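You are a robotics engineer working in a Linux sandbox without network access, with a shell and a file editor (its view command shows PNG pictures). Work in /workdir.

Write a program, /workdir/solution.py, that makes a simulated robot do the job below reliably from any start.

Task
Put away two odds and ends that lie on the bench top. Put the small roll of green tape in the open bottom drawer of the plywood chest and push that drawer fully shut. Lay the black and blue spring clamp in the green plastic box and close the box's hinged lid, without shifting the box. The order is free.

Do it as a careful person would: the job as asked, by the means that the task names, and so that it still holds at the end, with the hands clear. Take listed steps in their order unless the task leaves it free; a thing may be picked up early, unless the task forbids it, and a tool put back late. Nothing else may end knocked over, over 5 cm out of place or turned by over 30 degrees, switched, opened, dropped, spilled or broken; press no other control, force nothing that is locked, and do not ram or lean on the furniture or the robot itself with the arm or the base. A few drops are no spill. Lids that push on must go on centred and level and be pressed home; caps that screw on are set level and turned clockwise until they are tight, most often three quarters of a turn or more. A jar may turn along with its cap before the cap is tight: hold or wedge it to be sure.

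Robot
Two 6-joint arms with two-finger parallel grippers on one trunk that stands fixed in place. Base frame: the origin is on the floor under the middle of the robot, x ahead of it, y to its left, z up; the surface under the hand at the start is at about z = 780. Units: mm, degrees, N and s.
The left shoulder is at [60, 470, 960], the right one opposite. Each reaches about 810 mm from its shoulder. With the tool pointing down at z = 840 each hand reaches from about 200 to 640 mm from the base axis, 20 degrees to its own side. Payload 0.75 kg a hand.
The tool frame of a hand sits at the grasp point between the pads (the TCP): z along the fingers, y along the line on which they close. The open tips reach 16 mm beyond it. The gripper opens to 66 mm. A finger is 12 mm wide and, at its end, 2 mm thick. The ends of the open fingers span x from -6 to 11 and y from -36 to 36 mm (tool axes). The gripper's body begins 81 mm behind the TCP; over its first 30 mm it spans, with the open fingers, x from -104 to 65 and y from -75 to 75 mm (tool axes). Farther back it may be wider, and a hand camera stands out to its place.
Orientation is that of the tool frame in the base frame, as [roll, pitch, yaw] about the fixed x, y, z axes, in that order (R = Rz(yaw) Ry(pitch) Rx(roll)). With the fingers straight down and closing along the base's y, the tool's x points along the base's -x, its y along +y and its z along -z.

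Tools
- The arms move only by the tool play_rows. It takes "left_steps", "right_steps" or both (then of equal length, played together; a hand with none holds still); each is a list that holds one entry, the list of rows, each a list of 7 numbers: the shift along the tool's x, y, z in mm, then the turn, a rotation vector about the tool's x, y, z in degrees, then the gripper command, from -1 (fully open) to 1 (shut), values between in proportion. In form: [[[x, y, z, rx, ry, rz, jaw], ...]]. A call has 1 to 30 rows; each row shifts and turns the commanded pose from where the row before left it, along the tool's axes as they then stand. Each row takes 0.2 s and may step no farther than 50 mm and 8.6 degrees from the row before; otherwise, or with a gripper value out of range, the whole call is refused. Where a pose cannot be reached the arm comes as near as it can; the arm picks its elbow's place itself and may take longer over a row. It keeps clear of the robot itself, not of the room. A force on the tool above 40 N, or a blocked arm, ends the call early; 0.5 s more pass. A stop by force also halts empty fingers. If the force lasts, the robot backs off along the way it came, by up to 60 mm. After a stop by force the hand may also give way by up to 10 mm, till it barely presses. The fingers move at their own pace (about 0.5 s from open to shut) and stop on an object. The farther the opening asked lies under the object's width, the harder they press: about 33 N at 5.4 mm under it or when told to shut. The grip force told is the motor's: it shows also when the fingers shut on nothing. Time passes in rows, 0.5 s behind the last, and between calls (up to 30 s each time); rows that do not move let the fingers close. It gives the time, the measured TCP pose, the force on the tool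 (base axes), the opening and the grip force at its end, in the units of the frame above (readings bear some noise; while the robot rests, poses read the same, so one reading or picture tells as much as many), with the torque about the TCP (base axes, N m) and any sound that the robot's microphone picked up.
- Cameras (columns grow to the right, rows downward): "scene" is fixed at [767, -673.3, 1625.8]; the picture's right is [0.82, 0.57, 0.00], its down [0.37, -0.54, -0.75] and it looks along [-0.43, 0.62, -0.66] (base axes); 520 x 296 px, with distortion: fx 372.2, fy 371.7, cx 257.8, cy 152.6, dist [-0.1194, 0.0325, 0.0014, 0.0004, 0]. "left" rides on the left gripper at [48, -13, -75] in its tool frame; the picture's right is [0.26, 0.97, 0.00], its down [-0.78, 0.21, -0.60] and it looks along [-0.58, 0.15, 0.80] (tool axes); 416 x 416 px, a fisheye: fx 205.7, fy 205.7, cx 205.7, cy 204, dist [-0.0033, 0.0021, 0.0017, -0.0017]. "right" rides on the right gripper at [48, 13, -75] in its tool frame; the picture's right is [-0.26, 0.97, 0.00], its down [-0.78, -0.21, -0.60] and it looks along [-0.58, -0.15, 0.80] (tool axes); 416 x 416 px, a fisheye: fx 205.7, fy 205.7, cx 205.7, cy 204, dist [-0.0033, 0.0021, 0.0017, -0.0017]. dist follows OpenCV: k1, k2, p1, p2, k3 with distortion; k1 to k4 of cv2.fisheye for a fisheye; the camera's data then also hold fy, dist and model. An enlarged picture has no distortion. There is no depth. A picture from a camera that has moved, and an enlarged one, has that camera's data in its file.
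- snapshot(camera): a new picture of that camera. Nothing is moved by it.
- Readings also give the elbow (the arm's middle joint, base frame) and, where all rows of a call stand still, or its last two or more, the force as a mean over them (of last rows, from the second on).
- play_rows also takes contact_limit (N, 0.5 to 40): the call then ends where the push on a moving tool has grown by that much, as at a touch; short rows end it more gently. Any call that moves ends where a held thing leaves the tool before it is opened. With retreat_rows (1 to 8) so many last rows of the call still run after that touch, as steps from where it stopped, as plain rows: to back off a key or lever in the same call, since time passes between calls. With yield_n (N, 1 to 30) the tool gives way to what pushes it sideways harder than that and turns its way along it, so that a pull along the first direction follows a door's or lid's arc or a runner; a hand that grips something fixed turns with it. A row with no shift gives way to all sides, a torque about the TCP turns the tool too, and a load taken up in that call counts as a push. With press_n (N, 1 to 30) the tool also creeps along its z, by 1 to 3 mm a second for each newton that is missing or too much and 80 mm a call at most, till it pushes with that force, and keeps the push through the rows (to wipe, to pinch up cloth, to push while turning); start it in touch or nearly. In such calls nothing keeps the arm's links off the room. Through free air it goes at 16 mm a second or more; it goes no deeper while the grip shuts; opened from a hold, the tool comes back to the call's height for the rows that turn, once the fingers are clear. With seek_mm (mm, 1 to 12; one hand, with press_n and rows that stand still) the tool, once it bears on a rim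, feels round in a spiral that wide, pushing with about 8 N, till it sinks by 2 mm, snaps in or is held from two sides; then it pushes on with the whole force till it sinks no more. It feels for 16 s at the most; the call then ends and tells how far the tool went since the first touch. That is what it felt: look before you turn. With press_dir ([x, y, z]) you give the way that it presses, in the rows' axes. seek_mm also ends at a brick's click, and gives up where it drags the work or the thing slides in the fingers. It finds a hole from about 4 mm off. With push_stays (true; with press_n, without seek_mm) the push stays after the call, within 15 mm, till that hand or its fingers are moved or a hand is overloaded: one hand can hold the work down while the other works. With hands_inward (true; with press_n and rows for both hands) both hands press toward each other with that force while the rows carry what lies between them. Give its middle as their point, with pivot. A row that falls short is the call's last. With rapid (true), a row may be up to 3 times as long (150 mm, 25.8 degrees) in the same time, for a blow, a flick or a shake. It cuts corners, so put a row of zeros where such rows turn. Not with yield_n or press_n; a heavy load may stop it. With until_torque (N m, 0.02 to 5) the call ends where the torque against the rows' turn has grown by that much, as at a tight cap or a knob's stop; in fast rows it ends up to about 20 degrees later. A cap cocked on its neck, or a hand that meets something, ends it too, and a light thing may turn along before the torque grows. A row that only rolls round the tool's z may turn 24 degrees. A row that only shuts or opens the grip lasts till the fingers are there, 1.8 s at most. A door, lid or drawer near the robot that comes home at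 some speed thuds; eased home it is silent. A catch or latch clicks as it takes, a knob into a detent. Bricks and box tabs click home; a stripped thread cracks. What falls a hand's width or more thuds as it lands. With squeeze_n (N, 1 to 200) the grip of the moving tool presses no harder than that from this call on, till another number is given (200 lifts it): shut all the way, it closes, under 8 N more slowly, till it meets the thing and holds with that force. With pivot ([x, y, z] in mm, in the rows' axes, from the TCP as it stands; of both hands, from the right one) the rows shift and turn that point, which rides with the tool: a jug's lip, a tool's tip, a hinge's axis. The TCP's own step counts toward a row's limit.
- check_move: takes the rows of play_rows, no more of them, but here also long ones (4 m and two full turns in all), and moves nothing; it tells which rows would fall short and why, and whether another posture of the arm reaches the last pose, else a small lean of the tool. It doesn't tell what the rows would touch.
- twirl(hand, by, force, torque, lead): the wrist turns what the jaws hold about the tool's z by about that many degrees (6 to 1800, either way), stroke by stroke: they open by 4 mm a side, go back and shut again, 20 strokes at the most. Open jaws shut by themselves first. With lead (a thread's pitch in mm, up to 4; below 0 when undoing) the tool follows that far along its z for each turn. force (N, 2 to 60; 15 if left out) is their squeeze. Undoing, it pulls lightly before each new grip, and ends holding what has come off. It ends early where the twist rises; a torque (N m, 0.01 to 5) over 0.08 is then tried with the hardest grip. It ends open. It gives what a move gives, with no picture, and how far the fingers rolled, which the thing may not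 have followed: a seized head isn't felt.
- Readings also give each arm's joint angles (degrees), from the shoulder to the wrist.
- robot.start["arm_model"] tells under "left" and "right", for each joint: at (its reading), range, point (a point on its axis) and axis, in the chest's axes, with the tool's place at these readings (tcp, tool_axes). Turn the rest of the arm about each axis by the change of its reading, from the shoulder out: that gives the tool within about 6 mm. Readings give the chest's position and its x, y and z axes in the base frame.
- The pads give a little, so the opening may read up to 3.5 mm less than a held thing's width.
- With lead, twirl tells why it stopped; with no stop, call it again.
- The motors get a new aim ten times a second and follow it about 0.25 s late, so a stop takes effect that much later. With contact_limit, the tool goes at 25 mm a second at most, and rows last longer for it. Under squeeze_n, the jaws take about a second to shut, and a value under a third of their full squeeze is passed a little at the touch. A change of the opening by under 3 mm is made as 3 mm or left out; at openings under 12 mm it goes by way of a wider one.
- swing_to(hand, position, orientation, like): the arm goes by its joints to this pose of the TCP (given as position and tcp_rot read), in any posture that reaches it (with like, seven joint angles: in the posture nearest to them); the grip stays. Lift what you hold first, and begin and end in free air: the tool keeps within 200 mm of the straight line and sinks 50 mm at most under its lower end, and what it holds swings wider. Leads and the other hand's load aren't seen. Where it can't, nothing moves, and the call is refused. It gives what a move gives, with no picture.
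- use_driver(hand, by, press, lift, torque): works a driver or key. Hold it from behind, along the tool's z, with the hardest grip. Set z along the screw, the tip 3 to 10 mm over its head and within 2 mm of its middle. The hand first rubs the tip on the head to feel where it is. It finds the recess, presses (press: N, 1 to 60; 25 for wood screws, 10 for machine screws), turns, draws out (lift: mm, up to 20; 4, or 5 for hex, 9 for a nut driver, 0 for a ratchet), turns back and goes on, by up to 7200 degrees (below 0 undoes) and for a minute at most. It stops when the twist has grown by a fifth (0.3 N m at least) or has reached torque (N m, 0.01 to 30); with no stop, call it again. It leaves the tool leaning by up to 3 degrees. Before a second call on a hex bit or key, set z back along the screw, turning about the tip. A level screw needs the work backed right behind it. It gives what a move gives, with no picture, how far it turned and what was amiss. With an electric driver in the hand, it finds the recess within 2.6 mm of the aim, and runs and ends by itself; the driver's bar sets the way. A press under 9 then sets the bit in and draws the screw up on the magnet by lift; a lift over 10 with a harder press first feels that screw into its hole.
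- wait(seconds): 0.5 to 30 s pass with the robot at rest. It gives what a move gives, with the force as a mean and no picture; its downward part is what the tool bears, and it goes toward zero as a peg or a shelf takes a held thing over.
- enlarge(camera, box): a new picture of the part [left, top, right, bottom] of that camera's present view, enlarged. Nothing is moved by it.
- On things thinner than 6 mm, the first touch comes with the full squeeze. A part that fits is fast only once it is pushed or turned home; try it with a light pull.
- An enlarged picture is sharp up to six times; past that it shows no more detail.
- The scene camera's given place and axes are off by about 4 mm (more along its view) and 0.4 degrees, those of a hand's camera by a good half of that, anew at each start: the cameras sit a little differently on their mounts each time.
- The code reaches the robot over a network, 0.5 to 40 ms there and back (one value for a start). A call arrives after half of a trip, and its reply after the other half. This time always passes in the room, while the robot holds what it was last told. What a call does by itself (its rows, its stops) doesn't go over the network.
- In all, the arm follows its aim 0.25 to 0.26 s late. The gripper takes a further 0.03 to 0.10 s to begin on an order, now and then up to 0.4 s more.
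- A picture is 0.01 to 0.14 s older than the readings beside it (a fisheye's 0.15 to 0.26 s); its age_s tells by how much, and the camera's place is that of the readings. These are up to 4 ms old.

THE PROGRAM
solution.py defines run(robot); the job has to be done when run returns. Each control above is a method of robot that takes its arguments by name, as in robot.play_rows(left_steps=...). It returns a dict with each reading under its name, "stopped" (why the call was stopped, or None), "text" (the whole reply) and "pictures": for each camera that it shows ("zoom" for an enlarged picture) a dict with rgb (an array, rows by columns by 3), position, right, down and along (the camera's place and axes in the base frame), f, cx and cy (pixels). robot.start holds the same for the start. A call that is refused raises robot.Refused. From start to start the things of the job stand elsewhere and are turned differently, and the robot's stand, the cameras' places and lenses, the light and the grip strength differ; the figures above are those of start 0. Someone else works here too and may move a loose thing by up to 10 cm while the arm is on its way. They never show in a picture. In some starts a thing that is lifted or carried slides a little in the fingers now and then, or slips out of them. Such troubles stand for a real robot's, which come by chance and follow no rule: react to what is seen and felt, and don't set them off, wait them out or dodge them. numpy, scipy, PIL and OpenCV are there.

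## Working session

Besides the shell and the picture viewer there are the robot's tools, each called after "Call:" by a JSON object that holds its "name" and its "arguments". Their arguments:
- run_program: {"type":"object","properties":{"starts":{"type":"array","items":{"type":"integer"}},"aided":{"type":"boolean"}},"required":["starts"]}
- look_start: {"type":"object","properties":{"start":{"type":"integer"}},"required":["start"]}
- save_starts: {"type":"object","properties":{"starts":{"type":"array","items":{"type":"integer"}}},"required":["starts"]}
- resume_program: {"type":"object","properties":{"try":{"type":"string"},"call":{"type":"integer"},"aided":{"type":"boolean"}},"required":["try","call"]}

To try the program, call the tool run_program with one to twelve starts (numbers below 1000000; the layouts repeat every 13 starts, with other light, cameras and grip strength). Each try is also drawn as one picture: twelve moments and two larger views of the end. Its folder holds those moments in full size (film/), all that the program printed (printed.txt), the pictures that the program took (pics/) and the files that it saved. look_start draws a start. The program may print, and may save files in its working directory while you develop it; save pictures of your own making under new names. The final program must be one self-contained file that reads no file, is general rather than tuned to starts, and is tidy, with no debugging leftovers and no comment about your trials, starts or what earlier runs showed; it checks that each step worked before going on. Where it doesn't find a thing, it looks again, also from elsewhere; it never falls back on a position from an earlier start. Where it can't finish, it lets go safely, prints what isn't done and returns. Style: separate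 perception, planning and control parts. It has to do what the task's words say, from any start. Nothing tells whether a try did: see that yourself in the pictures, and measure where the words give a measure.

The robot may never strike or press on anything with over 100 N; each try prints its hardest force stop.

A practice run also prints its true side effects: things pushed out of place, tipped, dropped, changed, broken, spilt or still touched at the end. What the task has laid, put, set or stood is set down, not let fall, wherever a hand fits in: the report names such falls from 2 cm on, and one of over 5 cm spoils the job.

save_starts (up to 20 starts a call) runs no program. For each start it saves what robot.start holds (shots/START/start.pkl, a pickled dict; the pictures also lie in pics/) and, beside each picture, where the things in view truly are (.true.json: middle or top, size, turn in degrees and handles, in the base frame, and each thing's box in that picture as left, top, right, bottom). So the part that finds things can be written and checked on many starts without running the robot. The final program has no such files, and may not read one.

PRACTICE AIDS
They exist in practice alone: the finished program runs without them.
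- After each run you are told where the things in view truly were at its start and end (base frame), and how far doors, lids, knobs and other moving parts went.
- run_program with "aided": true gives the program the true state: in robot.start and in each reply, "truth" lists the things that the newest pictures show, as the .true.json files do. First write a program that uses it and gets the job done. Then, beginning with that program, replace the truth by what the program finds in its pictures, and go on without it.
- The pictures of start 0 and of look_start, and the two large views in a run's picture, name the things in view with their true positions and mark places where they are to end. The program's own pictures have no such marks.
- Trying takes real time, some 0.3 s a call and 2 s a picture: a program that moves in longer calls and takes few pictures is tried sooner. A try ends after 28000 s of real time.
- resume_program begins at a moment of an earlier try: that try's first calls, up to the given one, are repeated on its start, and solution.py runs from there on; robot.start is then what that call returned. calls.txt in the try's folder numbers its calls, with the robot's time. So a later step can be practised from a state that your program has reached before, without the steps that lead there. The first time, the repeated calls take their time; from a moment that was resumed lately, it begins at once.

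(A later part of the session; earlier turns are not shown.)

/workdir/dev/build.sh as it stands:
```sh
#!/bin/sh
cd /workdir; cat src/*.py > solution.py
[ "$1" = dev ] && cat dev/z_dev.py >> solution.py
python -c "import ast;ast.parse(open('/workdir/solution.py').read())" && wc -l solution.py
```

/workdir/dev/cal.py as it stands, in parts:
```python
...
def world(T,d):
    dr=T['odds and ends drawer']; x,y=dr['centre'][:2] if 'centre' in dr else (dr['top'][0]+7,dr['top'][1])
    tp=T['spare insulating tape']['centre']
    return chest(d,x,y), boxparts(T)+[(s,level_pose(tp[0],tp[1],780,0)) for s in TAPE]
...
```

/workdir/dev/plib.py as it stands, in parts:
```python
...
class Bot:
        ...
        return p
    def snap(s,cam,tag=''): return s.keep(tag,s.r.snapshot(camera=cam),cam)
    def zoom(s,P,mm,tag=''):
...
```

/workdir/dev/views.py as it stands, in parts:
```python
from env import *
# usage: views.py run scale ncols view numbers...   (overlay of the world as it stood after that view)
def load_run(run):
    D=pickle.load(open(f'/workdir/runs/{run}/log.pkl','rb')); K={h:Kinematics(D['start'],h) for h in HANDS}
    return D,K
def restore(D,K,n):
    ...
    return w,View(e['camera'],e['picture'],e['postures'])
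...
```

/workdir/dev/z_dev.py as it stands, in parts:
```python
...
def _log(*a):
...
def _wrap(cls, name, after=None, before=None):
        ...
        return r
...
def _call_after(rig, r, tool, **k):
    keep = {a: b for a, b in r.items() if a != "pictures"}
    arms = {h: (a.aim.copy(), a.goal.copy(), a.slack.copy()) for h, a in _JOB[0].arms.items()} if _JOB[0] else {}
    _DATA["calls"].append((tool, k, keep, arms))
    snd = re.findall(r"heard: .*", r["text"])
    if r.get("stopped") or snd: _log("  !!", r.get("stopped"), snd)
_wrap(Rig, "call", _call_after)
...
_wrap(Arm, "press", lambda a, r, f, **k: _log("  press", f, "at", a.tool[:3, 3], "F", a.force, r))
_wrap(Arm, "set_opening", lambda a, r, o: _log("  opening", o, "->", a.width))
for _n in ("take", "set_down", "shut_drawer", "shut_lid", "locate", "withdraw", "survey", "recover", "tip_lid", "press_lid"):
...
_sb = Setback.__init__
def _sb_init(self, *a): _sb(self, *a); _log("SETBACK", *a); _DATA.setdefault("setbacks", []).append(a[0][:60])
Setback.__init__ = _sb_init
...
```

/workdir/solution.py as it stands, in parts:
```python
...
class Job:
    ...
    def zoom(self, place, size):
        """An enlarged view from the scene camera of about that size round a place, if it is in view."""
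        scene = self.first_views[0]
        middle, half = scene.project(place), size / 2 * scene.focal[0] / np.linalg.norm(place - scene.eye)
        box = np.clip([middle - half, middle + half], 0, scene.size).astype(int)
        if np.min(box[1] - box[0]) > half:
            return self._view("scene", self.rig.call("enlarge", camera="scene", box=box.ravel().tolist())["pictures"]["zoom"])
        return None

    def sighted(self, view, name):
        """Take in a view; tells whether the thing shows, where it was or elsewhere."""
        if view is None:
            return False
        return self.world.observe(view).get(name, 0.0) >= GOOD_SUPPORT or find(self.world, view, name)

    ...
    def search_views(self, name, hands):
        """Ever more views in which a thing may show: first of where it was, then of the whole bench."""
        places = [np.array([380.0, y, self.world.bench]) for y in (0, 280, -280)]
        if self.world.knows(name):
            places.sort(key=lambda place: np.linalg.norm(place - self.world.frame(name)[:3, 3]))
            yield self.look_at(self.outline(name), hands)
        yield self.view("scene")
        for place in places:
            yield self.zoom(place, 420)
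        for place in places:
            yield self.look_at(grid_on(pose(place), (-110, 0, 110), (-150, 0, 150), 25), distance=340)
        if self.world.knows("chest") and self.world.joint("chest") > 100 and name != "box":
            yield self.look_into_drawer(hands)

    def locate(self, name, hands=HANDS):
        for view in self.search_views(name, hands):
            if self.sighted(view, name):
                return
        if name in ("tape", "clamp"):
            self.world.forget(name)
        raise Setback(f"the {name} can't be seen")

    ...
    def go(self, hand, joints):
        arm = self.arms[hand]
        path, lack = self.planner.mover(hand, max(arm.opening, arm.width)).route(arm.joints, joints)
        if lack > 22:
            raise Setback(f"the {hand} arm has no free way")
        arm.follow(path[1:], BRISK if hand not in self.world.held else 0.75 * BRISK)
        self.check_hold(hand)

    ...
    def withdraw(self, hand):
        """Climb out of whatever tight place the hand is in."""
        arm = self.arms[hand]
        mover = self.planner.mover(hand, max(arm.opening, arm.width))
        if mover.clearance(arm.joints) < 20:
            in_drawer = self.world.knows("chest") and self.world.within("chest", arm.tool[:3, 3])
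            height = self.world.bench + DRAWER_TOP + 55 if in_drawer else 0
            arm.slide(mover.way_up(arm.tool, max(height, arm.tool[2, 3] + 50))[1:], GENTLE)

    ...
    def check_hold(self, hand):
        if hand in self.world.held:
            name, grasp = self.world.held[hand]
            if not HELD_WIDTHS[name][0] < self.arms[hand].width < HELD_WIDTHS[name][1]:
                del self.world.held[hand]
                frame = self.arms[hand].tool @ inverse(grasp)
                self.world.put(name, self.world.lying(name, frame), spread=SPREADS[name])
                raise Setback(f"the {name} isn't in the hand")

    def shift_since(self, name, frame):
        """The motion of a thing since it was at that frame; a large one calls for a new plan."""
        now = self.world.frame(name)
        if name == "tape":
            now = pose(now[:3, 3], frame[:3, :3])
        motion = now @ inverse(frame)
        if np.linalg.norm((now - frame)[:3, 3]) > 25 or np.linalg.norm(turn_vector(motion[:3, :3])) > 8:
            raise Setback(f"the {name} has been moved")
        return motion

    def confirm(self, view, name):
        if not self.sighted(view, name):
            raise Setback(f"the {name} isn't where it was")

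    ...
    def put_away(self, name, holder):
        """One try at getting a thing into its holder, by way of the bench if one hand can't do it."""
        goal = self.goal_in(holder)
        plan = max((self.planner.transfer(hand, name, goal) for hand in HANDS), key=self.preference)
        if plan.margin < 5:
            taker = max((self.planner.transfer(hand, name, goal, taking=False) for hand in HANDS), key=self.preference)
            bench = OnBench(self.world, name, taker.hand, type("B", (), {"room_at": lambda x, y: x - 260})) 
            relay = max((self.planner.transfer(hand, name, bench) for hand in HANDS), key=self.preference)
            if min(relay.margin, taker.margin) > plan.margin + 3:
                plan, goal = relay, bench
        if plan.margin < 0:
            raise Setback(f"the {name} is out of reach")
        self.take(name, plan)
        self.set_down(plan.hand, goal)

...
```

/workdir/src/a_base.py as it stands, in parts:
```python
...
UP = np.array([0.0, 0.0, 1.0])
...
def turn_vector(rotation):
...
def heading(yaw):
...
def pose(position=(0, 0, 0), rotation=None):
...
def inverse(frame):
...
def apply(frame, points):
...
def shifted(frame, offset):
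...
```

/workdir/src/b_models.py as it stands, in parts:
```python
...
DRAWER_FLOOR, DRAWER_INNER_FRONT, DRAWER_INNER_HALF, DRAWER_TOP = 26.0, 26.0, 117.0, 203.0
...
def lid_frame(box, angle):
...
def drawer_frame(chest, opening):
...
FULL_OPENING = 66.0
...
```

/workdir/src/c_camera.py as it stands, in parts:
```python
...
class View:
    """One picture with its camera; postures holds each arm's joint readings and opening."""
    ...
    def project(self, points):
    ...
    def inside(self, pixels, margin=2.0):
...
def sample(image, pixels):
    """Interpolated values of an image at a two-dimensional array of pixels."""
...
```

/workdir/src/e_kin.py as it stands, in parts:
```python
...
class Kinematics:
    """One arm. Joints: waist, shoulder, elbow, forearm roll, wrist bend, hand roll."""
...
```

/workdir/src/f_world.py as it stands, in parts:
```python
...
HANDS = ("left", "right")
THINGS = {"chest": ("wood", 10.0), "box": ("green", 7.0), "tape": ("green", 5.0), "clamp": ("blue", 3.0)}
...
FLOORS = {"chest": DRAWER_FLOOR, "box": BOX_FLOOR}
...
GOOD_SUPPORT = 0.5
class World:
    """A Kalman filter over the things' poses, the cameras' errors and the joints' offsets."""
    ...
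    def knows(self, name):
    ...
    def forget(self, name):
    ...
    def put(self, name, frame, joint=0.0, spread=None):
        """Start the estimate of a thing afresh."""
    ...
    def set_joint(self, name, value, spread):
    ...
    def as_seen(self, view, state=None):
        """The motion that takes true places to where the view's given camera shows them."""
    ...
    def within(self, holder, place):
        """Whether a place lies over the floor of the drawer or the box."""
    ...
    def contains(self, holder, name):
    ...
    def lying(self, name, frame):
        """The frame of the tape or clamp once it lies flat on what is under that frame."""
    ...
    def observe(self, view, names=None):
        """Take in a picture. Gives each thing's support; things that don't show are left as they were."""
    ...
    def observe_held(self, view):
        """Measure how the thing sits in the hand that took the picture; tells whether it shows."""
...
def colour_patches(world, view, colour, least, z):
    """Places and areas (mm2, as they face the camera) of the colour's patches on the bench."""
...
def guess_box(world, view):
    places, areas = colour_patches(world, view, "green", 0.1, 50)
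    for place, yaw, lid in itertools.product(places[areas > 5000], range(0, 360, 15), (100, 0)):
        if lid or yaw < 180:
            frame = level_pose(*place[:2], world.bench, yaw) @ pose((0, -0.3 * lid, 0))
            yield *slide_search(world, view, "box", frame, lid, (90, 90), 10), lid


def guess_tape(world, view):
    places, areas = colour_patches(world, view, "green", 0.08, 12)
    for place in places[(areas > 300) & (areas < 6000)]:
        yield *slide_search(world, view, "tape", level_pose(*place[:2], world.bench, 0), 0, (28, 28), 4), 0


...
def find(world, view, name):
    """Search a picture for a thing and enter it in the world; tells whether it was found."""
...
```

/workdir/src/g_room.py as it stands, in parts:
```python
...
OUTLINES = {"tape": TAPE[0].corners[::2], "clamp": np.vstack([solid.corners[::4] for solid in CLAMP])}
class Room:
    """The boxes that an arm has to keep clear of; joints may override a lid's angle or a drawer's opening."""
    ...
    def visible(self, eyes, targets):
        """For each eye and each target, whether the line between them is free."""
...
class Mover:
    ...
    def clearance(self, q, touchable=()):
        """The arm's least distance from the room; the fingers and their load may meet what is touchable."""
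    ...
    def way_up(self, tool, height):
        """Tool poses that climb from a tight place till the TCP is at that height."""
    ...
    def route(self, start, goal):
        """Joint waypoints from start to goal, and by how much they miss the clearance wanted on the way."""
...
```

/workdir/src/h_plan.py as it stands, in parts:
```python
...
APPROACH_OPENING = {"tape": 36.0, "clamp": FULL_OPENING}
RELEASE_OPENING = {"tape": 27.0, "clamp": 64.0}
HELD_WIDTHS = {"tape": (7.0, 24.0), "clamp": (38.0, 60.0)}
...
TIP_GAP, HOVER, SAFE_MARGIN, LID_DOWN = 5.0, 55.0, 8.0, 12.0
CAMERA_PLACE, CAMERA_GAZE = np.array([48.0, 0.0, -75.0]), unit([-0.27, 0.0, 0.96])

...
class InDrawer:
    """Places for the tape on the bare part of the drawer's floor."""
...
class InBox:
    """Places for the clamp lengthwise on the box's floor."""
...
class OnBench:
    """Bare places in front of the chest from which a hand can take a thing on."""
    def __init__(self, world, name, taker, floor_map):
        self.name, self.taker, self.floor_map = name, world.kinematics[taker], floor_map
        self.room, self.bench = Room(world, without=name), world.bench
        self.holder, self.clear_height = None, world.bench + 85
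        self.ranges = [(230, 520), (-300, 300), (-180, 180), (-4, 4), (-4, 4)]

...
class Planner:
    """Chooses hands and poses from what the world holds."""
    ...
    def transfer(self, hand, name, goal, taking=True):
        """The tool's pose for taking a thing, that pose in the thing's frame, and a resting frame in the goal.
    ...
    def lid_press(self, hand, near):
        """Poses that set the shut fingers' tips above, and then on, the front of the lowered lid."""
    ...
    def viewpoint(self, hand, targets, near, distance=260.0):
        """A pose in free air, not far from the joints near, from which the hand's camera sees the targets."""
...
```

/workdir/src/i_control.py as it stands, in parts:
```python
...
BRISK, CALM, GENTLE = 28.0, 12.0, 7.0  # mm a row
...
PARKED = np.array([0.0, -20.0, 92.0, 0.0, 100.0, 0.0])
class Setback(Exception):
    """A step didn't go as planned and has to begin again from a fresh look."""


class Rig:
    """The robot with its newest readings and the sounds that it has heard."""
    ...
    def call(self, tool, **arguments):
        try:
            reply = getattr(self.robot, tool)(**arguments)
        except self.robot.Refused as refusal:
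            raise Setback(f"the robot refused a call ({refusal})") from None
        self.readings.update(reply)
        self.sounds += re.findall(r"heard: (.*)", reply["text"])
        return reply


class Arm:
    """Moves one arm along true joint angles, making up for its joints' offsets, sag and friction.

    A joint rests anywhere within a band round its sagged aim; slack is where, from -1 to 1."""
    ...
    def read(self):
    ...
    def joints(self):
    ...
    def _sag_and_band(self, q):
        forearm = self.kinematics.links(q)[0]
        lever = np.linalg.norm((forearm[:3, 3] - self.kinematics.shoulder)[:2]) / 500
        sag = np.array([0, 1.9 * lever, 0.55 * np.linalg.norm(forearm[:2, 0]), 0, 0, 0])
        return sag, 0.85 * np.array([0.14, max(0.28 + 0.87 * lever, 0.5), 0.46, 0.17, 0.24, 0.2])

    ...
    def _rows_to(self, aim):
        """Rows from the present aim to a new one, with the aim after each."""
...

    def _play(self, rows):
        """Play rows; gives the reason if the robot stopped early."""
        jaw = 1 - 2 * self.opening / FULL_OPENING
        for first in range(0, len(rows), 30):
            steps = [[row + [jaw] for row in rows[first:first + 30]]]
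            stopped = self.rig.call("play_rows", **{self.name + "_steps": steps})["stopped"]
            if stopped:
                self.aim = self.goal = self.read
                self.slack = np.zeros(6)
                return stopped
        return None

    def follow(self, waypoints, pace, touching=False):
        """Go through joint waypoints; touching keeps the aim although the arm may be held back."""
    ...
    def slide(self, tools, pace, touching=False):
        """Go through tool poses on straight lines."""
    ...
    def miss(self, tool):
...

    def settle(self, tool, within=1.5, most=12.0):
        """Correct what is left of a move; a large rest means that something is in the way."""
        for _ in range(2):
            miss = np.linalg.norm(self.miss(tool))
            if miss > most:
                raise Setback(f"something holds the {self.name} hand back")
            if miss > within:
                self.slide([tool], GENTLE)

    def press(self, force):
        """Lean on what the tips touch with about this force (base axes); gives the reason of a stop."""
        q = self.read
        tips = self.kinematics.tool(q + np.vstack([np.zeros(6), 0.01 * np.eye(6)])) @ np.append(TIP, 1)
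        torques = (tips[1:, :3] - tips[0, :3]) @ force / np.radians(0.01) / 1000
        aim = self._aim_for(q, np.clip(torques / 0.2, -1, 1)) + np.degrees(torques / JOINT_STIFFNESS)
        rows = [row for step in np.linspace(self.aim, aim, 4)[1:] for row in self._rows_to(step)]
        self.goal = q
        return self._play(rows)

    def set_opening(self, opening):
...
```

```bash
cd /workdir; cat > src/f_x_floor.py <<'E'
def tape_in_drawer(world, view):
    """Enter the tape in the world if a green patch of its size shows inside the drawer."""
    places, areas = colour_patches(world, view, "green", 0.06, DRAWER_FLOOR + 12)
    eye = apply(inverse(world.as_seen(view)), view.eye)
    for place in places[(areas > 400) & (areas < 6000)]:
        if world.within("chest", place) and Room(world).visible(eye[None], place[None]).all():
            world.put("tape", world.lying("tape", pose(place)))
            return True
    return False


class FloorMap:
    """Where a level surface shows bare: of its usual hue and without the texture and corners of things on it."""

    CELL = 2.0

    def __init__(self, world, view, frame, xs, ys, shades):
        self.corner = np.array([xs[0], ys[0]])
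        grid = np.stack(np.meshgrid(np.arange(*xs, self.CELL), np.arange(*ys, self.CELL), [0.0], indexing="ij"), -1)[:, :, 0]
        pixels = view.project(apply(world.as_seen(view) @ frame, grid))
        self.rgb = sample(view.rgb, pixels)
        self.room = np.minimum(grid[..., 1] + 45, np.hypot(grid[..., 0] - 175, grid[..., 1] + 25) - 10) if shades[0] < 0.3 else grid[..., 0] - xs[0]

    def room_at(self, x, y):
        """The distance from places on the surface to the nearest that isn't bare."""
        i, j = (np.clip(np.round((v - low) / self.CELL).astype(int), 0, size - 1)
                for v, low, size in zip((x, y), self.corner, self.room.shape))
        return self.room[i, j]


E
python - <<'E'
p='/workdir/src/i_control.py'; s=open(p).read()
s=s.replace("0.85 * np.array([0.14, max(0.28 + 0.87 * lever, 0.5), 0.46, 0.17, 0.24, 0.2])","np.array([0.1, max(0.24 + 0.74 * lever, 0.4), 0.27, 0.12, 0.16, 0.15])")
s=s.replace('''    def _play(self, rows):''','''    def _play(self, rows, **options):''').replace('''**{self.name + "_steps": steps})["stopped"]''','''**{self.name + "_steps": steps}, **options)["stopped"]''')
s=s.replace('''    def settle(self, tool, within=1.5, most=12.0):''','''    def settle(self, tool, within=2.0, most=12.0):''').replace("self.slide([tool], GENTLE)\n","self.slide([tool], 2.0)\n")
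s=s.replace('''    def press(self, force):''','''    def feel(self, direction, limit):
        """Creep 30 mm on in a direction; tells whether the push grew by the limit on the way."""
        start = self.kinematics.tool(self.aim)
        aims = self.kinematics.joints(np.array([shifted(start, k * direction) for k in range(1, 31)]))
        stopped = self._play([row for aim in aims for row in self._rows_to(aim)], contact_limit=float(limit))
        self.goal = self.read
        return stopped is not None

    def press(self, force):''')
s=s.replace('''    """A step didn't go as planned and has to begin again from a fresh look."""
''','''    """A step didn't go as planned and has to begin again, with a fresh look at the thing in doubt."""

    def __init__(self, reason, doubt=None):
        super().__init__(reason)
        self.doubt = doubt
''')
open(p,'w').write(s)
p='/workdir/src/f_world.py'; s=open(p).read()
s=s.replace('''    for place, yaw, lid in itertools.product(places[areas > 5000], range(0, 360, 15), (100, 0)):
        if lid or yaw < 180:
''','''    facing = world.frame("box")[:3, 0] if world.knows("box") else None
    for place, yaw, lid in itertools.product(places[areas > 5000], range(0, 360, 15), (100, 0)):
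        if lid or (facing is not None and heading(yaw) @ facing > 0):
''')
s=s.replace('''    for place in places[(areas > 300) & (areas < 6000)]:
        yield *slide''','''    for place in places[(areas > 300) & (areas < 6000)]:
        if not (world.knows("chest") and world.within("chest", place)):
            yield *slide''')
open(p,'w').write(s)
p='/workdir/src/h_plan.py'; s=open(p).read()
s=s.replace('''        self.ranges = [(230, 520), (-300, 300), (-180, 180), (-4, 4), (-4, 4)]''','''        self.ranges = [*RELAY_AREA, (-180, 180), (-4, 4), (-4, 4)]''')
s=s.replace('''CAMERA_PLACE, CAMERA_GAZE''','''RELAY_AREA = (220, 540), (-260, 260)
CAMERA_PLACE, CAMERA_GAZE''',1)
open(p,'w').write(s)
E
cat > src/j_job.py <<'E'
# --------------------------------------------------------------------------
# The job
# --------------------------------------------------------------------------

def grid_on(frame, xs, ys, z):
    return apply(frame, list(itertools.product(xs, ys, [z])))


class Worker:
    """Looking about and getting about, with both arms."""

    def __init__(self, robot):
        self.rig = Rig(robot)
        self.world = World({hand: Kinematics(robot.start, hand) for hand in HANDS})
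        self.planner = Planner(self.world)
        self.arms = {hand: Arm(self.rig, self.world, hand) for hand in HANDS}
        self.first_views = [self._view(camera, robot.start["pictures"][camera]) for camera in ("scene", *HANDS)]

    def _view(self, camera, picture):
        return View(camera, picture, {hand: (arm.read, arm.width) for hand, arm in self.arms.items()})

    def view(self, camera):
        return self._view(camera, self.rig.call("snapshot", camera=camera)["pictures"][camera])

    def zoom(self, place, size):
        """An enlarged view from the scene camera of about that size round a place, if it is in view."""
        scene = self.first_views[0]
        middle, half = scene.project(place), size / 2 * scene.focal[0] / np.linalg.norm(place - scene.eye)
        box = np.clip([middle - half, middle + half], 0, scene.size).astype(int)
        if np.min(box[1] - box[0]) > half:
            return self._view("scene", self.rig.call("enlarge", camera="scene", box=box.ravel().tolist())["pictures"]["zoom"])
        return None

    def look_at(self, targets, distance=260.0):
        """Bring a hand's camera to bear on the targets and take a picture."""
        plan = self.choose(lambda hand: self.planner.viewpoint(hand, targets, self.arms[hand].joints, distance))
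        if plan.margin < 0:
            return None
        if plan.hand not in self.world.held:
            self.arms[plan.hand].opening = FULL_OPENING
        self.travel(plan.hand, plan.poses)
        return self.view(plan.hand)

    def look_into_drawer(self):
        opening = self.world.joint("chest")
        drawer = drawer_frame(self.world.frame("chest"), opening)
        return self.look_at(grid_on(drawer, np.linspace(80, opening - 50, 3), (-70, 0, 70), DRAWER_FLOOR + 5), 330)

    def landmarks(self, name):
        """Points that a camera should see to make out a thing."""
        frame, joint = self.world.frame(name), self.world.joint(name)
        if name == "box":
            return np.vstack([grid_on(frame, (-112, 112), (-76, 76), 50), grid_on(lid_frame(frame, joint), (-112, 112), [-150], 12)])
        if name == "chest":
            return grid_on(drawer_frame(frame, joint), [-3], (-135, 0, 135), DRAWER_TOP + 3)
        return grid_on(frame, (-25, 25), (-25, 25), 20) if name == "tape" else grid_on(frame, (-75, 60), (-35, 35), 25)

    def sighted(self, view, name):
        """Take in a view; tells whether the thing shows, where it was or elsewhere."""
        if view is None:
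            return False
        if self.world.observe(view).get(name, 0.0) >= GOOD_SUPPORT or find(self.world, view, name):
            return True
        return name == "tape" and self.world.knows("chest") and tape_in_drawer(self.world, view)

    def search_views(self, name):
        """Ever more views in which a thing may show: first of where it was, then of the whole bench."""
        places = [np.array([380.0, y, self.world.bench]) for y in (0, 280, -280)]
        if self.world.knows(name):
            places.sort(key=lambda place: np.linalg.norm(place - self.world.frame(name)[:3, 3]))
            yield self.look_at(self.landmarks(name))
        yield self.view("scene")
        for place in places:
            yield self.zoom(place, 420)
        if name == "tape" and self.world.knows("chest") and self.world.joint("chest") > 150:
            yield self.look_into_drawer()
        for place in places:
            yield self.look_at(grid_on(pose(place), (-110, 0, 110), (-150, 0, 150), 25), 340)

    def locate(self, name):
        if not any(self.sighted(view, name) for view in self.search_views(name)):
            if name not in FLOORS:
                self.world.forget(name)
            raise Setback(f"the {name} can't be seen")

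    def confirm(self, view, name, planned):
        """The motion of a thing from the frame that a plan took for it; a large one calls for a new plan."""
        if not self.sighted(view, name):
            raise Setback(f"the {name} isn't where it was", name)
        now = self.world.frame(name)
        if name == "tape":
            now = pose(now[:3, 3], planned[:3, :3])
        motion = now @ inverse(planned)
        if np.linalg.norm((now - planned)[:3, 3]) > 22 or np.linalg.norm(turn_vector(motion[:3, :3])) > 7:
            raise Setback(f"the {name} has been moved")
        return motion

    def survey(self):
        for view in self.first_views:
            self.world.observe(view)
            for name in THINGS:
                if not self.world.knows(name):
                    find(self.world, view, name)

    def is_parked(self, hand):
        return np.abs(self.arms[hand].joints - PARKED)[:3].max() < 12

    def choose(self, plan_for):
        """The better of the hands' plans; while a hand holds something, it alone moves."""
        return max(map(plan_for, self.world.held or HANDS), key=lambda plan: plan.merit - 3 * self.is_parked(plan.hand))

    def mover(self, hand):
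        return self.planner.mover(hand, max(self.arms[hand].opening, self.arms[hand].width))

    def go(self, hand, joints):
        arm = self.arms[hand]
        path, lack = self.mover(hand).route(arm.joints, joints)
        if lack > 22:
            raise Setback(f"the {hand} arm has no free way")
        arm.follow(path[1:], 0.75 * BRISK if hand in self.world.held else BRISK)

    def park(self, hand):
        if not self.is_parked(hand):
            self.go(hand, PARKED)

    def travel(self, hand, tool):
        self.park("right" if hand == "left" else "left")
        self.go(hand, self.world.kinematics[hand].joints(tool))

    def withdraw(self, hand):
        """Climb out of whatever tight place the hand is in."""
        arm, mover = self.arms[hand], self.mover(hand)
        if mover.clearance(arm.joints) < 15:
            in_drawer = self.world.knows("chest") and self.world.within("chest", arm.tool[:3, 3])
            height = max(arm.tool[2, 3] + 50, in_drawer * (self.world.bench + DRAWER_TOP + 55))
            arm.slide(mover.way_up(arm.tool, height)[1:], GENTLE)


class Job(Worker):
    """The two chores: a thing goes into its holder, which is then shut."""

    def __init__(self, robot):
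        super().__init__(robot)
        self.drawer_floor = None
        self.shut = set()
        self.in_hand = {}  # hand: what its fingers have been set round or on

    def check_hold(self, hand):
        """Note it, and raise a setback, if the hand has lost what it held."""
        name, grasp = self.world.held[hand]
        if not HELD_WIDTHS[name][0] < self.arms[hand].width < HELD_WIDTHS[name][1]:
            del self.world.held[hand]
            self.world.put(name, self.world.lying(name, self.arms[hand].tool @ inverse(grasp)))
            raise Setback(f"the {name} isn't in the hand", name)

    def take(self, name, plan):
        arm, (tool, grasp, _), planned = self.arms[plan.hand], plan.poses, self.world.frame(name)
        arm.opening = APPROACH_OPENING[name]
        self.travel(plan.hand, shifted(tool, HOVER * UP))
        tool = self.confirm(self.view(plan.hand), name, planned) @ tool
        arm.slide([shifted(tool, 40 * UP), shifted(tool, 26 * UP)], GENTLE)
        arm.settle(shifted(tool, 26 * UP), 2.5)
        arm.slide([tool], GENTLE)
        arm.settle(tool, 2.5, 8.0)
        self.world.held[plan.hand] = name, grasp @ inverse(tool) @ arm.tool
        self.world.forget(name)
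        arm.set_opening(0.0)
        self.check_hold(plan.hand)
        arm.slide([shifted(tool, HOVER * UP)], CALM)
        self.check_hold(plan.hand)

    def set_down(self, hand, goal):
        """Set the held thing down in the goal; tells whether it fits there as it sits in the hand."""
        arm, (name, _) = self.arms[hand], self.world.held[hand]
        self.world.observe_held(self.view(hand))
        plan = self.planner.transfer(hand, name, goal)
        if plan.margin < 1:
            return False
        _, grasp, rest = plan.poses
        planned = self.world.frame(goal.holder) if goal.holder else None
        way = self.planner.mover(hand, RELEASE_OPENING[name]).way_up(rest @ grasp, goal.clear_height)
        self.travel(hand, way[-1])
        self.check_hold(hand)
        view = self.view(hand)
        self.world.observe_held(view)
        if np.abs(apply(inverse(grasp), OUTLINES[name]) - apply(inverse(self.world.held[hand][1]), OUTLINES[name])).max() > 6:
            raise Setback(f"the {name} has slid in the fingers")
        if goal.holder:
            way = self.confirm(view, goal.holder, planned) @ way
        arm.settle(way[-1], 4.0, 40.0)
        arm.slide(way[-2:0:-1], GENTLE)
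        self.check_hold(hand)
        arm.settle(way[1], 3.0)
        arm.slide(way[:1], GENTLE)
        self.check_hold(hand)
        self.world.put(name, self.world.lying(name, arm.tool @ inverse(self.world.held.pop(hand)[1])))
        arm.set_opening(RELEASE_OPENING[name])
        arm.slide(way[1:], GENTLE)
        if goal.holder == "chest" or not self.sighted(self.view(hand), name):
            self.locate(name)
        return True

    def goal_in(self, holder):
        if holder == "box":
            return InBox(self.world)
        if self.drawer_floor is None:
            view = self.look_into_drawer()
            if not self.sighted(view, "chest"):
                raise Setback("the inside of the drawer can't be seen", "chest")
            opening = self.world.joint("chest")
            floor = shifted(drawer_frame(self.world.frame("chest"), opening), DRAWER_FLOOR * UP)
            self.drawer_floor = FloorMap(self.world, view, floor, (DRAWER_INNER_FRONT, opening), (-112, 112), (0.1, 8))
        return InDrawer(self.world, self.drawer_floor)

    def goal_on_bench(self, name, taker):
        view = self.look_at(grid_on(pose(self.world.bench * UP), (280, 400), (-130, 0, 130), 5), 360) or self.view("scene")
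        self.world.observe(view)
        return OnBench(self.world, name, taker, FloorMap(self.world, view, pose(self.world.bench * UP), *RELAY_AREA, (0.4, 1.6)))

    def carry(self, name, holder):
        """One leg of a thing's way: into its holder, or to a place from which that can be done."""
        goal = self.goal_in(holder)
        if not self.world.held:
            plan = self.choose(lambda hand: self.planner.transfer(hand, name, goal))
            if plan.margin < 5:
                taker = self.choose(lambda hand: self.planner.transfer(hand, name, goal, taking=False))
                bench = self.goal_on_bench(name, taker.hand)
                relay = self.choose(lambda hand: self.planner.transfer(hand, name, bench))
                plan = self.choose(lambda hand: self.planner.transfer(hand, name, goal))
                if min(relay.margin, taker.margin) > plan.margin + 3:
                    plan, goal = relay, bench
            if plan.margin < 1:
                raise Setback(f"the {name} is out of reach", name)
            self.take(name, plan)
        hand, = self.world.held
        if not self.set_down(hand, goal):
            self.put_back(hand)

    def put_back(self, hand):
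        if not self.set_down(hand, self.goal_on_bench(self.world.held[hand][0], hand)):
            raise Setback("there's no room to set things down")

    def stowed(self, name, holder):
        if not self.world.knows(name) or not self.world.contains(holder, name):
            return False
        corners = apply(inverse(self.world.frame(holder)) @ self.world.frame(name), OUTLINES[name])
        return holder == "chest" or np.all(np.abs(corners[:, :2]) < (104, 68))

    def shut_drawer(self):
        plan = self.choose(self.planner.drawer_push)
        if plan.margin < 1:
            raise Setback("the drawer's front is out of reach", "chest")
        arm, tools, chest = self.arms[plan.hand], plan.poses, self.world.frame("chest")
        inward = chest[:3, 0]
        arm.opening = 0.0
        self.travel(plan.hand, tools[0])
        arm.settle(tools[0], 5.0, 40.0)
        self.world.forget("tape")
        try:
            arm.slide([*(tool for tool in tools[1:] if (tools[-1] - tool)[:3, 3] @ inward > 20),
                       shifted(tools[-1], -12 * inward)], CALM, touching=True)
            arm.feel(inward, np.clip(32 - np.linalg.norm(arm.force), 8, 20))
            if arm.miss(tools[-1]) @ inward > 3:
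                arm.feel(inward, 40)
        finally:
            gap = arm.miss(tools[-1]) @ inward
            self.world.set_joint("chest", max(gap, 0), 4)
            arm.slide([shifted(arm.tool, -45 * inward)], CALM)
        if gap > 7:
            raise Setback("the drawer hasn't gone home", "chest")

    def tip_lid(self):
        plan = self.choose(self.planner.lid_push)
        if plan.margin < 1:
            raise Setback("the lid is out of reach", "box")
        arm, tools, planned = self.arms[plan.hand], plan.poses, self.world.frame("box")
        arm.opening = 0.0
        self.travel(plan.hand, shifted(tools[0], 50 * UP))
        tools = self.confirm(self.view(plan.hand), "box", planned) @ tools
        arm.slide(tools[:1], CALM)
        arm.slide([*tools[1:], shifted(tools[-1], 25 * UP)], GENTLE)
        self.world.set_joint("box", 3, 4)

    def press_lid(self):
        plan = self.choose(lambda hand: self.planner.lid_press(hand, self.arms[hand].joints))
        if plan.margin < 1:
            raise Setback("the lid is out of reach", "box")
        arm, (above, on), planned = self.arms[plan.hand], plan.poses, self.world.frame("box")
        arm.opening = 0.0
        self.travel(plan.hand, above)
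        on = self.confirm(self.view(plan.hand), "box", planned) @ on
        if self.world.joint("box") > LID_DOWN:
            raise Setback("the lid hasn't come down", "box")
        arm.slide([shifted(on, 14 * UP)], GENTLE)
        arm.settle(shifted(on, 14 * UP), 3.0)
        arm.slide([shifted(on, 2 * UP)], 3.0, touching=True)
        for force in (3, 6, 9, 12, 16, 20, 24, 28):
            if self.rig.heard("click") or arm.press(-force * UP):
                break
        arm.slide([above], GENTLE)
        if not self.rig.heard("click"):
            raise Setback("the lid hasn't clicked shut", "box")

    def shut_lid(self):
        self.rig.sounds.clear()
        if self.world.joint("box") > LID_DOWN:
            self.tip_lid()
        self.world.forget("clamp")
        self.press_lid()

    def recover(self, doubt):
        """After a setback: let go of what isn't held properly, get clear and look again."""
        for hand, arm in self.arms.items():
            if hand in self.world.held:
                try:
                    self.check_hold(hand)
                except Setback as loss:
                    doubt = loss.doubt
            if hand not in self.world.held and arm.opening == 0 and doubt in APPROACH_OPENING:
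                arm.set_opening(min(max(arm.width + 12, RELEASE_OPENING[doubt]), FULL_OPENING))
            self.withdraw(hand)
        if doubt:
            self.locate(doubt)

    def advance(self, name, holder):
        """Do the next step of a chore."""
        for needed in THINGS:
            in_hand = any(needed == held for held, _ in self.world.held.values())
            if needed in (name, *FLOORS) and not (self.world.knows(needed) or in_hand or needed in self.inside):
                self.locate(needed)
        if name in self.inside or self.stowed(name, holder):
            self.inside.add(name)
            (self.shut_drawer if holder == "chest" else self.shut_lid)()
            self.shut.add(holder)
        else:
            self.carry(name, holder)

    def do(self):
        self.inside = set()
        self.survey()
        reasons = {}
        for name, holder in 2 * CHORES:
            setback = None
            for _ in range(7):
                if holder in self.shut:
                    break
                try:
                    last, setback = setback, None
                    if last:
                        self.recover(last.doubt)
                    self.advance(name, holder)
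                except Setback as error:
                    setback = reasons[name] = error
        for hand in HANDS:
            self.withdraw(hand)
            self.park(hand)


CHORES = (("tape", "chest"), ("clamp", "box"))


def run(robot):
    Job(robot).do()
E
python - <<'E'
p='/workdir/src/i_control.py'; s=open(p).read()
s=s.replace('''        return reply

''','''        return reply

    def heard(self, sound):
        return any(sound in text for text in self.sounds)

''',1)
open(p,'w').write(s)
p='/workdir/dev/z_dev.py'; s=open(p).read()
s=s.replace('''_wrap(Arm, "set_opening"''','''_wrap(Arm, "feel", lambda a, r, d, l: _log("  feel", round(l), r, "at", a.tool[:3, 3], "F", a.force))
_wrap(Arm, "set_opening"''')
s=s.replace('''_log("  !!", r.get("stopped"), snd)''','''_log("  !!", (r.get("stopped") or "")[:110], snd)''').replace('''_log("SETBACK", *a)''','''_log("SETBACK", a[0][:100])''')
open(p,'w').write(s)
E
dev/build.sh dev
```

```text
1900 solution.py
```

Call:
{"name": "run_program", "arguments": {"starts": [4,0]}}

```text
start 4: the program ran to its end; ended at 176 s after 64 calls; force stops 0; side effects: none; picture: runs/009_start4/film.png
truly, at the start (base frame, mm): spare insulating tape middle [299.0, 347.0, 789.0], turned -110.0 degrees; odds and ends drawer middle [659.0, 150.0, 874.0], slid to 260.0 (shut 0.0, open 285.0); spring clamp middle [398.0, 206.0, 792.0], turned 76.0 degrees; green box top [373.0, -91.0, 784.0], turned 153.0 degrees; plastic box lid middle [323.0, -191.0, 890.0], turned to 105.0 degrees (shut 0.0, open 105.0); plastic box middle [373.0, -91.0, 801.0], turned 153.0 degrees
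truly, at the end (base frame, mm): odds and ends drawer middle [919.0, 150.0, 874.0], slid to -0.0 (shut 0.0, open 285.0); spring clamp middle [360.0, -121.0, 796.0], turned 154.0 degrees; green box top [369.0, -99.0, 784.0], turned 154.0 degrees; plastic box lid middle [370.0, -96.0, 847.0], turned to -0.0 degrees (shut 0.0, open 105.0); lid middle [535.0, -525.0, 990.0], turned -70.0 degrees; water bottle middle [535.0, -525.0, 886.0], turned -70.0 degrees; cut-off axle rod middle [505.0, -350.0, 786.0], turned -87.0 degrees; drill stand middle [575.0, 450.0, 800.0], turned -90.0 degrees
truly, parts that move: odds and ends drawer slides from 0 (shut) to 285 (open) mm: 260 at the start, -0 to 260 on the way, -0 at the end; plastic box lid turns from 0 (shut) to 105 (open) degrees: 105 at the start, -0 to 105 on the way, -0 at the end; drill drawer slides from 0 (shut) to 285 (open) mm: 0 at the start, 0 to 0 on the way, 0 at the end; caliper slider slides from 0 (shut) to 140 (open) mm: 0 at the start, 0 to 0 on the way, 0 at the end; hand tool drawer slides from 0 (shut) to 285 (open) mm: 0 at the start, 0 to 0 on the way, 0 at the end

start 0: the program ran to its end; ended at 183 s after 67 calls; force stops 0; side effects: none; picture: runs/009_start0/film.png
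truly, at the start (base frame, mm): spare insulating tape middle [330.0, 228.0, 789.0], turned -68.0 degrees; odds and ends drawer middle [659.0, 100.0, 874.0], slid to 260.0 (shut 0.0, open 285.0); spring clamp middle [354.0, 88.0, 792.0], turned -168.0 degrees; green box top [382.0, -88.0, 784.0], turned -119.0 degrees; plastic box lid middle [479.0, -143.0, 890.0], turned to 105.0 degrees (shut 0.0, open 105.0); lid middle [535.0, -575.0, 990.0], turned -70.0 degrees; water bottle middle [535.0, -575.0, 886.0], turned -70.0 degrees; cut-off axle rod middle [505.0, -400.0, 786.0], turned -87.0 degrees; plastic box middle [382.0, -88.0, 801.0], turned -119.0 degrees
truly, at the end (base frame, mm): spare insulating tape middle [895.0, 118.0, 815.0], turned 114.0 degrees; odds and ends drawer middle [919.0, 100.0, 874.0], slid to -0.0 (shut 0.0, open 285.0); plastic box lid middle [379.0, -87.0, 847.0], turned to -0.0 degrees (shut 0.0, open 105.0); water bottle middle [535.0, -575.0, 886.0], turned -70.0 degrees; 5 mm twist drill bit middle [575.0, 430.0, 833.0], turned -145.0 degrees; cut-off axle rod middle [505.0, -400.0, 786.0], turned -87.0 degrees; 4 mm twist drill bit middle [575.0, 460.0, 827.0], turned 90.0 degrees; cut-off bolt middle [549.0, -398.0, 785.0], turned -70.0 degrees; drill stand middle [575.0, 400.0, 800.0], turned -90.0 degrees
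truly, parts that move: odds and ends drawer slides from 0 (shut) to 285 (open) mm: 260 at the start, -0 to 260 on the way, -0 at the end; plastic box lid turns from 0 (shut) to 105 (open) degrees: 105 at the start, -0 to 105 on the way, -0 at the end; drill drawer slides from 0 (shut) to 285 (open) mm: 0 at the start, 0 to 0 on the way, 0 at the end; caliper slider slides from 0 (shut) to 140 (open) mm: 0 at the start, 0 to 0 on the way, 0 at the end; hand tool drawer slides from 0 (shut) to 285 (open) mm: 0 at the start, 0 to 0 on the way, 0 at the end; left eye shield turns from 0 (shut) to 95 (open) degrees: -0 at the start, -0 to -0 on the way, -0 at the end; left tool rest slides from 0 (shut) to 14 (open) mm: 0 at the start, 0 to 0 on the way, 0 at the end; left tool rest knob turns from 0 (shut) to 90 (open) degrees: 0 at the start, 0 to 0 on the way, 0 at the end
["the tape isn't in the hand"]
```

```bash
cd /workdir
sed -n '/SHUT_DRAWER/,$p' runs/009_start4/log.txt | cut -c1-170; echo; grep -v ' plan viewpoint' runs/009_start0/log.txt | sed -n '9,60p' | cut -c1-170
```

```text
[24 66s] SHUT_DRAWER
[24 66s]  plan drawer_push left margin 30 merit 23 at [741. 247. 962.] tilt 87  
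[24 66s]  route vias 1 lack 0
[25 73s]   l to [453. 243. 967.] miss [ 1.3 -0.7 -1. ] F [ 2. -1.  6.] w0.0 d335 
[26 79s]   l to [729. 247. 962.] miss [ 1.  -0.2 -1.4] F [-18.   7.   4.] w0.0 d519 T
[27 83s]   !! stopped in row 17 (left hand): the force on the tool changed by as much as was asked; the commanded pose now l []
[27 83s]   feel 12 True at [741.6 245.6 963.3] F [ 4.2 -2.5  0.2]
[28 85s]   l to [697. 245. 963.] miss [ -0.8   0.3 -19.4] F [17. -8. -6.] w0.0 d493 
[28 85s]  plan transfer left margin 12 merit 8 at [348. -78. 811.] tilt 16 InBox 
[28 85s] TAKE clamp
[28 85s]  route vias 1 lack 0
[30 96s]   l to [428. 233. 858.] miss [-1.7  1.3 -2.2] F [13. -7. -6.] w65.5 d435 
[31 96s]  obs v8 left {'ch': 1.0, 'bo': 0.7, 'cl': 0.94}  ch(758,154,779,0d,j-1.5) bo(378,-93,779,154d,j104.8) cl(425,210,779,77d)
[32 98s]   l to [431. 234. 829.] miss [ 0.3 -1.6 -0.5] F [ 3. -1.  6.] w65.5 d430 
[33 100s]   l to [431. 234. 803.] miss [ 0.1 -0.2 -0.5] F [1. 1. 5.] w65.5 d430 
[34 101s]   opening 0.0 -> 53.0
[35 103s]   l to [431. 234. 858.] miss [ 2.  -0.   4.2] F [ -1.  -0. -11.] w53.0 d436 
[35 103s] SET_DOWN left
[36 103s]  held v9 True [ 1.1 -0.   3.9] [ 0.3 -3.5  0.7]
[36 103s]  plan transfer left margin 10 merit 8 at [348. -79. 808.] tilt 18 InBox 
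[36 103s]  route vias 1 lack 0
[37 111s]   l to [350. -75. 902.] miss [-2.1  1.3 -4.3] F [-8. 19. -1.] w53.0 d540 
[38 111s]  held v10 True [-0.6 -0.5 -0.5] [-1.4 -1.9  0.4]
[38 111s]  obs v10 left {'ch': 0.86, 'bo': 0.64}  ch(758,154,779,0d,j-1.5) bo(379,-92,779,154d,j104.9)
[39 113s]   l to [350. -74. 902.] miss [0.8 0.2 2.6] F [ 11. -23.  -2.] w53.0 d538 
[40 116s]   l to [348. -79. 823.] miss [-1.5  0.4 -3.7] F [-9. 22.  0.] w53.0 d558 
[41 118s]   l to [348. -79. 823.] miss [ 0.3 -0.1  0.8] F [-10.  23.   0.] w53.0 d559 
[42 119s]   l to [349. -78. 808.] miss [ 1.3 -0.9 -0.4] F [-10.  23.   0.] w53.0 d562 
[43 120s]   opening 64.0 -> 64.0
[44 124s]   l to [350. -74. 902.] miss [-1.6  1.4  0.9] F [-1.  0. -8.] w64.0 d540 
[45 124s]  obs v11 left {'ch': 1.0, 'bo': 0.76, 'cl': 0.95}  ch(758,154,779,0d,j-1.5) bo(379,-92,779,154d,j105.0) cl(370,-90,783,154d)
[45 124s] SHUT_LID
[45 124s] TIP_LID
[45 124s]  plan lid_push left margin 6 merit -24 at [330. -26. 888.] tilt 26  
[45 124s]  plan lid_push right margin 18 merit 7 at [333. -31. 889.] tilt 13  
[46 131s]   l to [ 327.  470. 1157.] miss [-0.1 -0.  -0.3] F [11. -0.  7.] w64.0 d458 
[46 131s]  route vias 1 lack 0
[48 139s]   r to [ 243. -198.  973.] miss [ 0.4 -0.3  0.2] F [-0.  0.  7.] w0.0 d322 
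[49 139s]  obs v12 right {'ch': 1.0, 'bo': 0.85, 'cl': 0.3}  ch(756,150,780,0d,j-2.1) bo(375,-94,780,153d,j104.6) cl(367,-92,784,154d)
[50 141s]   r to [ 239. -199.  924.] miss [ 1.8 -0.3 -0.3] F [ 2. -1.  4.] w0.0 d297 
[52 154s]   r to [330. -33. 915.] miss [-0.9  1.1  4.6] F [ -2.  -2. -10.] w0.0 d502 
[52 154s] PRESS_LID
[52 154s]  plan lid_press left margin 31 merit 11 at [387. -45. 866.] tilt 21  
[52 154s]  plan lid_press right margin 31 merit 25 at [391. -55. 867.] tilt 12  
[53 156s]   r to [391. -55. 912.] miss [-0.4  0.6 -4.3] F [-15. -15.  -0.] w0.0 d509 
[54 156s]  obs v13 right {'bo': 1.0}  ch(756,150,780,0d,j-2.1) bo(375,-94,780,154d,j1.8)
[55 158s]   r to [391. -56. 880.] miss [-0.6 -2.1 -2.9] F [2. 4. 7.] w0.0 d503 
[56 159s]   r to [391. -56. 880.] miss [-0.   1.   1.5] F [6. 5. 5.] w0.0 d501 
[57 161s]   r to [391. -56. 868.] miss [-0.9 -1.  -4.9] F [2. 2. 8.] w0.0 d500 T
[58 162s]   press [-0. -0. -3.] at [391.8 -54.7 873.1] F [-1.3 -0.6  5.9] None
[59 163s]   press [-0. -0. -6.] at [390.6 -55.7 872.9] F [-7.3 -7.4  6.4] None
[60 164s]   press [-0. -0. -9.] at [390.6 -56.6 872.5] F [ 3.2  3.2 10.9] None
[61 166s]   press [ -0.  -0. -12.] at [389.5 -57.9 871.8] F [ 2.6  3.3 12.7] None
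[62 167s]   !!  ['heard: click']
[62 167s]   press [ -0.  -0. -16.] at [388.3 -60.3 868.5] F [12.4 15.2 18.4] None
[63 169s]   r to [391. -55. 912.] miss [1.1 0.1 3.8] F [ -2.  -1. -11.] w0.0 d511 
[63 169s] WITHDRAW left
[63 169s] WITHDRAW right
[63 169s]  route vias 1 lack 0
[64 176s]   r to [ 327. -470. 1157.] miss [-0.7  1.6 -2.8] F [13.  1. 10.] w0.0 d462 
[64 176s] END cpu 15 offsets [ 0.5  0.3 -0.8 -1.7  0.4 -2. ] [ 0.8  0.6 -0.3 -3.5 -0.2 -2.6] bench 779.8

[1 7s]   l to [ 570.  208. 1054.] miss [ 0.2  0.2 -0.9] F [-4.  0.  4.] w66.1 d558 
[2 7s]  obs v3 left {'ch': 0.98, 'bo': 0.76, 'cl': 0.87}  ch(752,93,781,0d,j261.4) bo(381,-97,781,-120d,j104.9) ta(326,218,781) cl(339,99,781,-168d)
[2 7s]  plan transfer left margin 9 merit -7 at [621.  94. 839.] tilt 31 InDrawer 
[2 7s] TAKE tape
[2 7s]  route vias 1 lack 0
[3 15s]   l to [348. 212. 860.] miss [ 0.1  3.4 -0.2] F [ 2. -1.  6.] w36.1 d411 
[4 15s]  obs v4 left {'ch': 0.0, 'ta': 0.93, 'cl': 0.95}  ch(752,93,779,0d,j261.8) bo(381,-97,779,-120d,j104.9) ta(329,219,779) cl(339,99,779,-168d)
[5 18s]   l to [350. 213. 829.] miss [0.9 0.8 0.5] F [ 2. -2.  7.] w36.1 d404 
[6 19s]   l to [350. 213. 803.] miss [-0.5 -0.4 -0.2] F [ 0. -2.  7.] w36.1 d401 
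[7 20s]   opening 0.0 -> 0.0
[7 20s] SETBACK the tape isn't in the hand
[7 20s] RECOVER tape
[8 22s]   opening 27.0 -> 27.0
[8 22s] WITHDRAW left
[9 25s]   l to [350. 212. 853.] miss [ 1.3 -1.1  4.3] F [ -1.  -0. -10.] w27.0 d409 
[9 25s] WITHDRAW right
[9 25s] LOCATE tape
[10 27s]   l to [341. 243. 975.] miss [-2.2  0.1 -1. ] F [ 12. -10.  -2.] w66.1 d392 
[11 27s]  obs v5 left {'ch': 0.0, 'ta': 0.09, 'cl': 0.76}  ch(752,94,779,0d,j262.0) bo(381,-95,779,-120d,j105.0) cl(340,101,779,-168d) ta(328,219,779)
[11 27s]  find v5 tape True  ch(752,94,779,0d,j262.0) bo(381,-95,779,-120d,j105.0) cl(340,101,779,-168d) ta(285,195,779)
[11 27s]  plan transfer left margin 10 merit -6 at [623.  96. 838.] tilt 31 InDrawer 
[11 27s] TAKE tape
[13 42s]   l to [283. 218. 858.] miss [ 0.4 -1.5 -2.4] F [-2.  3.  4.] w36.1 d372 
[14 42s]  obs v6 left {'bo': 1.0, 'ta': 0.99, 'cl': 0.78}  ch(752,94,779,0d,j261.8) bo(382,-95,779,-120d,j104.9) cl(339,101,779,-167d) ta(285,197,779)
[15 45s]   l to [283. 219. 828.] miss [ 1.7  1.5 -0.7] F [ 1. -2.  6.] w36.1 d366 
[16 46s]   l to [283. 219. 802.] miss [-1.1  0.4  0.5] F [ 1. -3.  7.] w36.1 d364 
[17 47s]   opening 0.0 -> 13.3
[18 49s]   l to [283. 219. 857.] miss [ 1.2 -2.1  3.8] F [ -1.  -0. -11.] w13.3 d371 
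[18 49s] SET_DOWN left
[19 49s]  held v7 True [ 4.2 -0.9 -0.8] [0.4 0.1 0. ]
[19 49s]  plan transfer left margin 10 merit -3 at [622.  96. 839.] tilt 31 InDrawer 
[19 49s]  route vias 1 lack 0
[21 59s]   l to [ 630.   99. 1038.] miss [ 0.5 -1.1 -7.3] F [-20.  15.  -7.] w12.9 d558 
[22 59s]  held v8 True [-0.9  0.4 -1.6] [-0.6  3.   0. ]
[22 59s]  obs v8 left {'ch': 0.7}  ch(753,95,779,-0d,j262.3) bo(382,-93,779,-120d,j105.0) cl(340,103,779,-168d)
[23 62s]   l to [ 631.  100. 1037.] miss [ 0.2 -0.7 -0.9] F [-7.  7. -0.] w12.9 d559 
[25 70s]   l to [626.  95. 854.] miss [0.5 0.6 0.3] F [-27.  16.   0.] w12.9 d577 
[26 72s]   l to [623.  97. 839.] miss [-2.7  1.9 -6.2] F [ 9. -7.  8.] w12.9 d576 
[27 73s]   opening 27.0 -> 27.0
[29 82s]   l to [ 631.  100. 1037.] miss [-1.2  0.2 13.3] F [ 24. -15.   1.] w27.0 d559 
[29 82s] LOCATE tape
[30 84s]   l to [ 576.  130. 1020.] miss [-1.  -0.1 -1.9] F [ 22. -16.   3.] w65.7 d556 
[31 84s]  obs v9 left {'ch': 0.85, 'ta': 0.82}  ch(753,95,779,-0d,j262.4) bo(382,-93,779,-120d,j105.0) cl(340,103,779,-168d) ta(633,116,805)
[31 84s] SHUT_DRAWER
[31 84s]  plan drawer_push left margin 33 merit 23 at [738. 201. 961.] tilt 88  
[31 84s]  route vias 1 lack 0
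[32 91s]   l to [447. 201. 961.] miss [ 1.5 -0.8 -1.3] F [ 2. -2.  7.] w0.0 d319 
[33 98s]   l to [726. 201. 961.] miss [ 1.3  1.4 -5.1] F [-20.   9.   4.] w0.0 d531 T
[34 101s]   !! stopped in row 14 (left hand): the force on the tool changed by as much as was asked; the commanded pose now l []
[34 101s]   feel 9 True at [736.7 199.6 965. ] F [-0.6 -2.1  2. ]
[35 103s]   l to [692. 200. 965.] miss [ -0.7  -0.  -18.8] F [ 21. -10.  -7.] w0.0 d504 
[35 103s]  plan transfer left margin 12 merit -3 at [398. -61. 824.] tilt 23 InBox 
```

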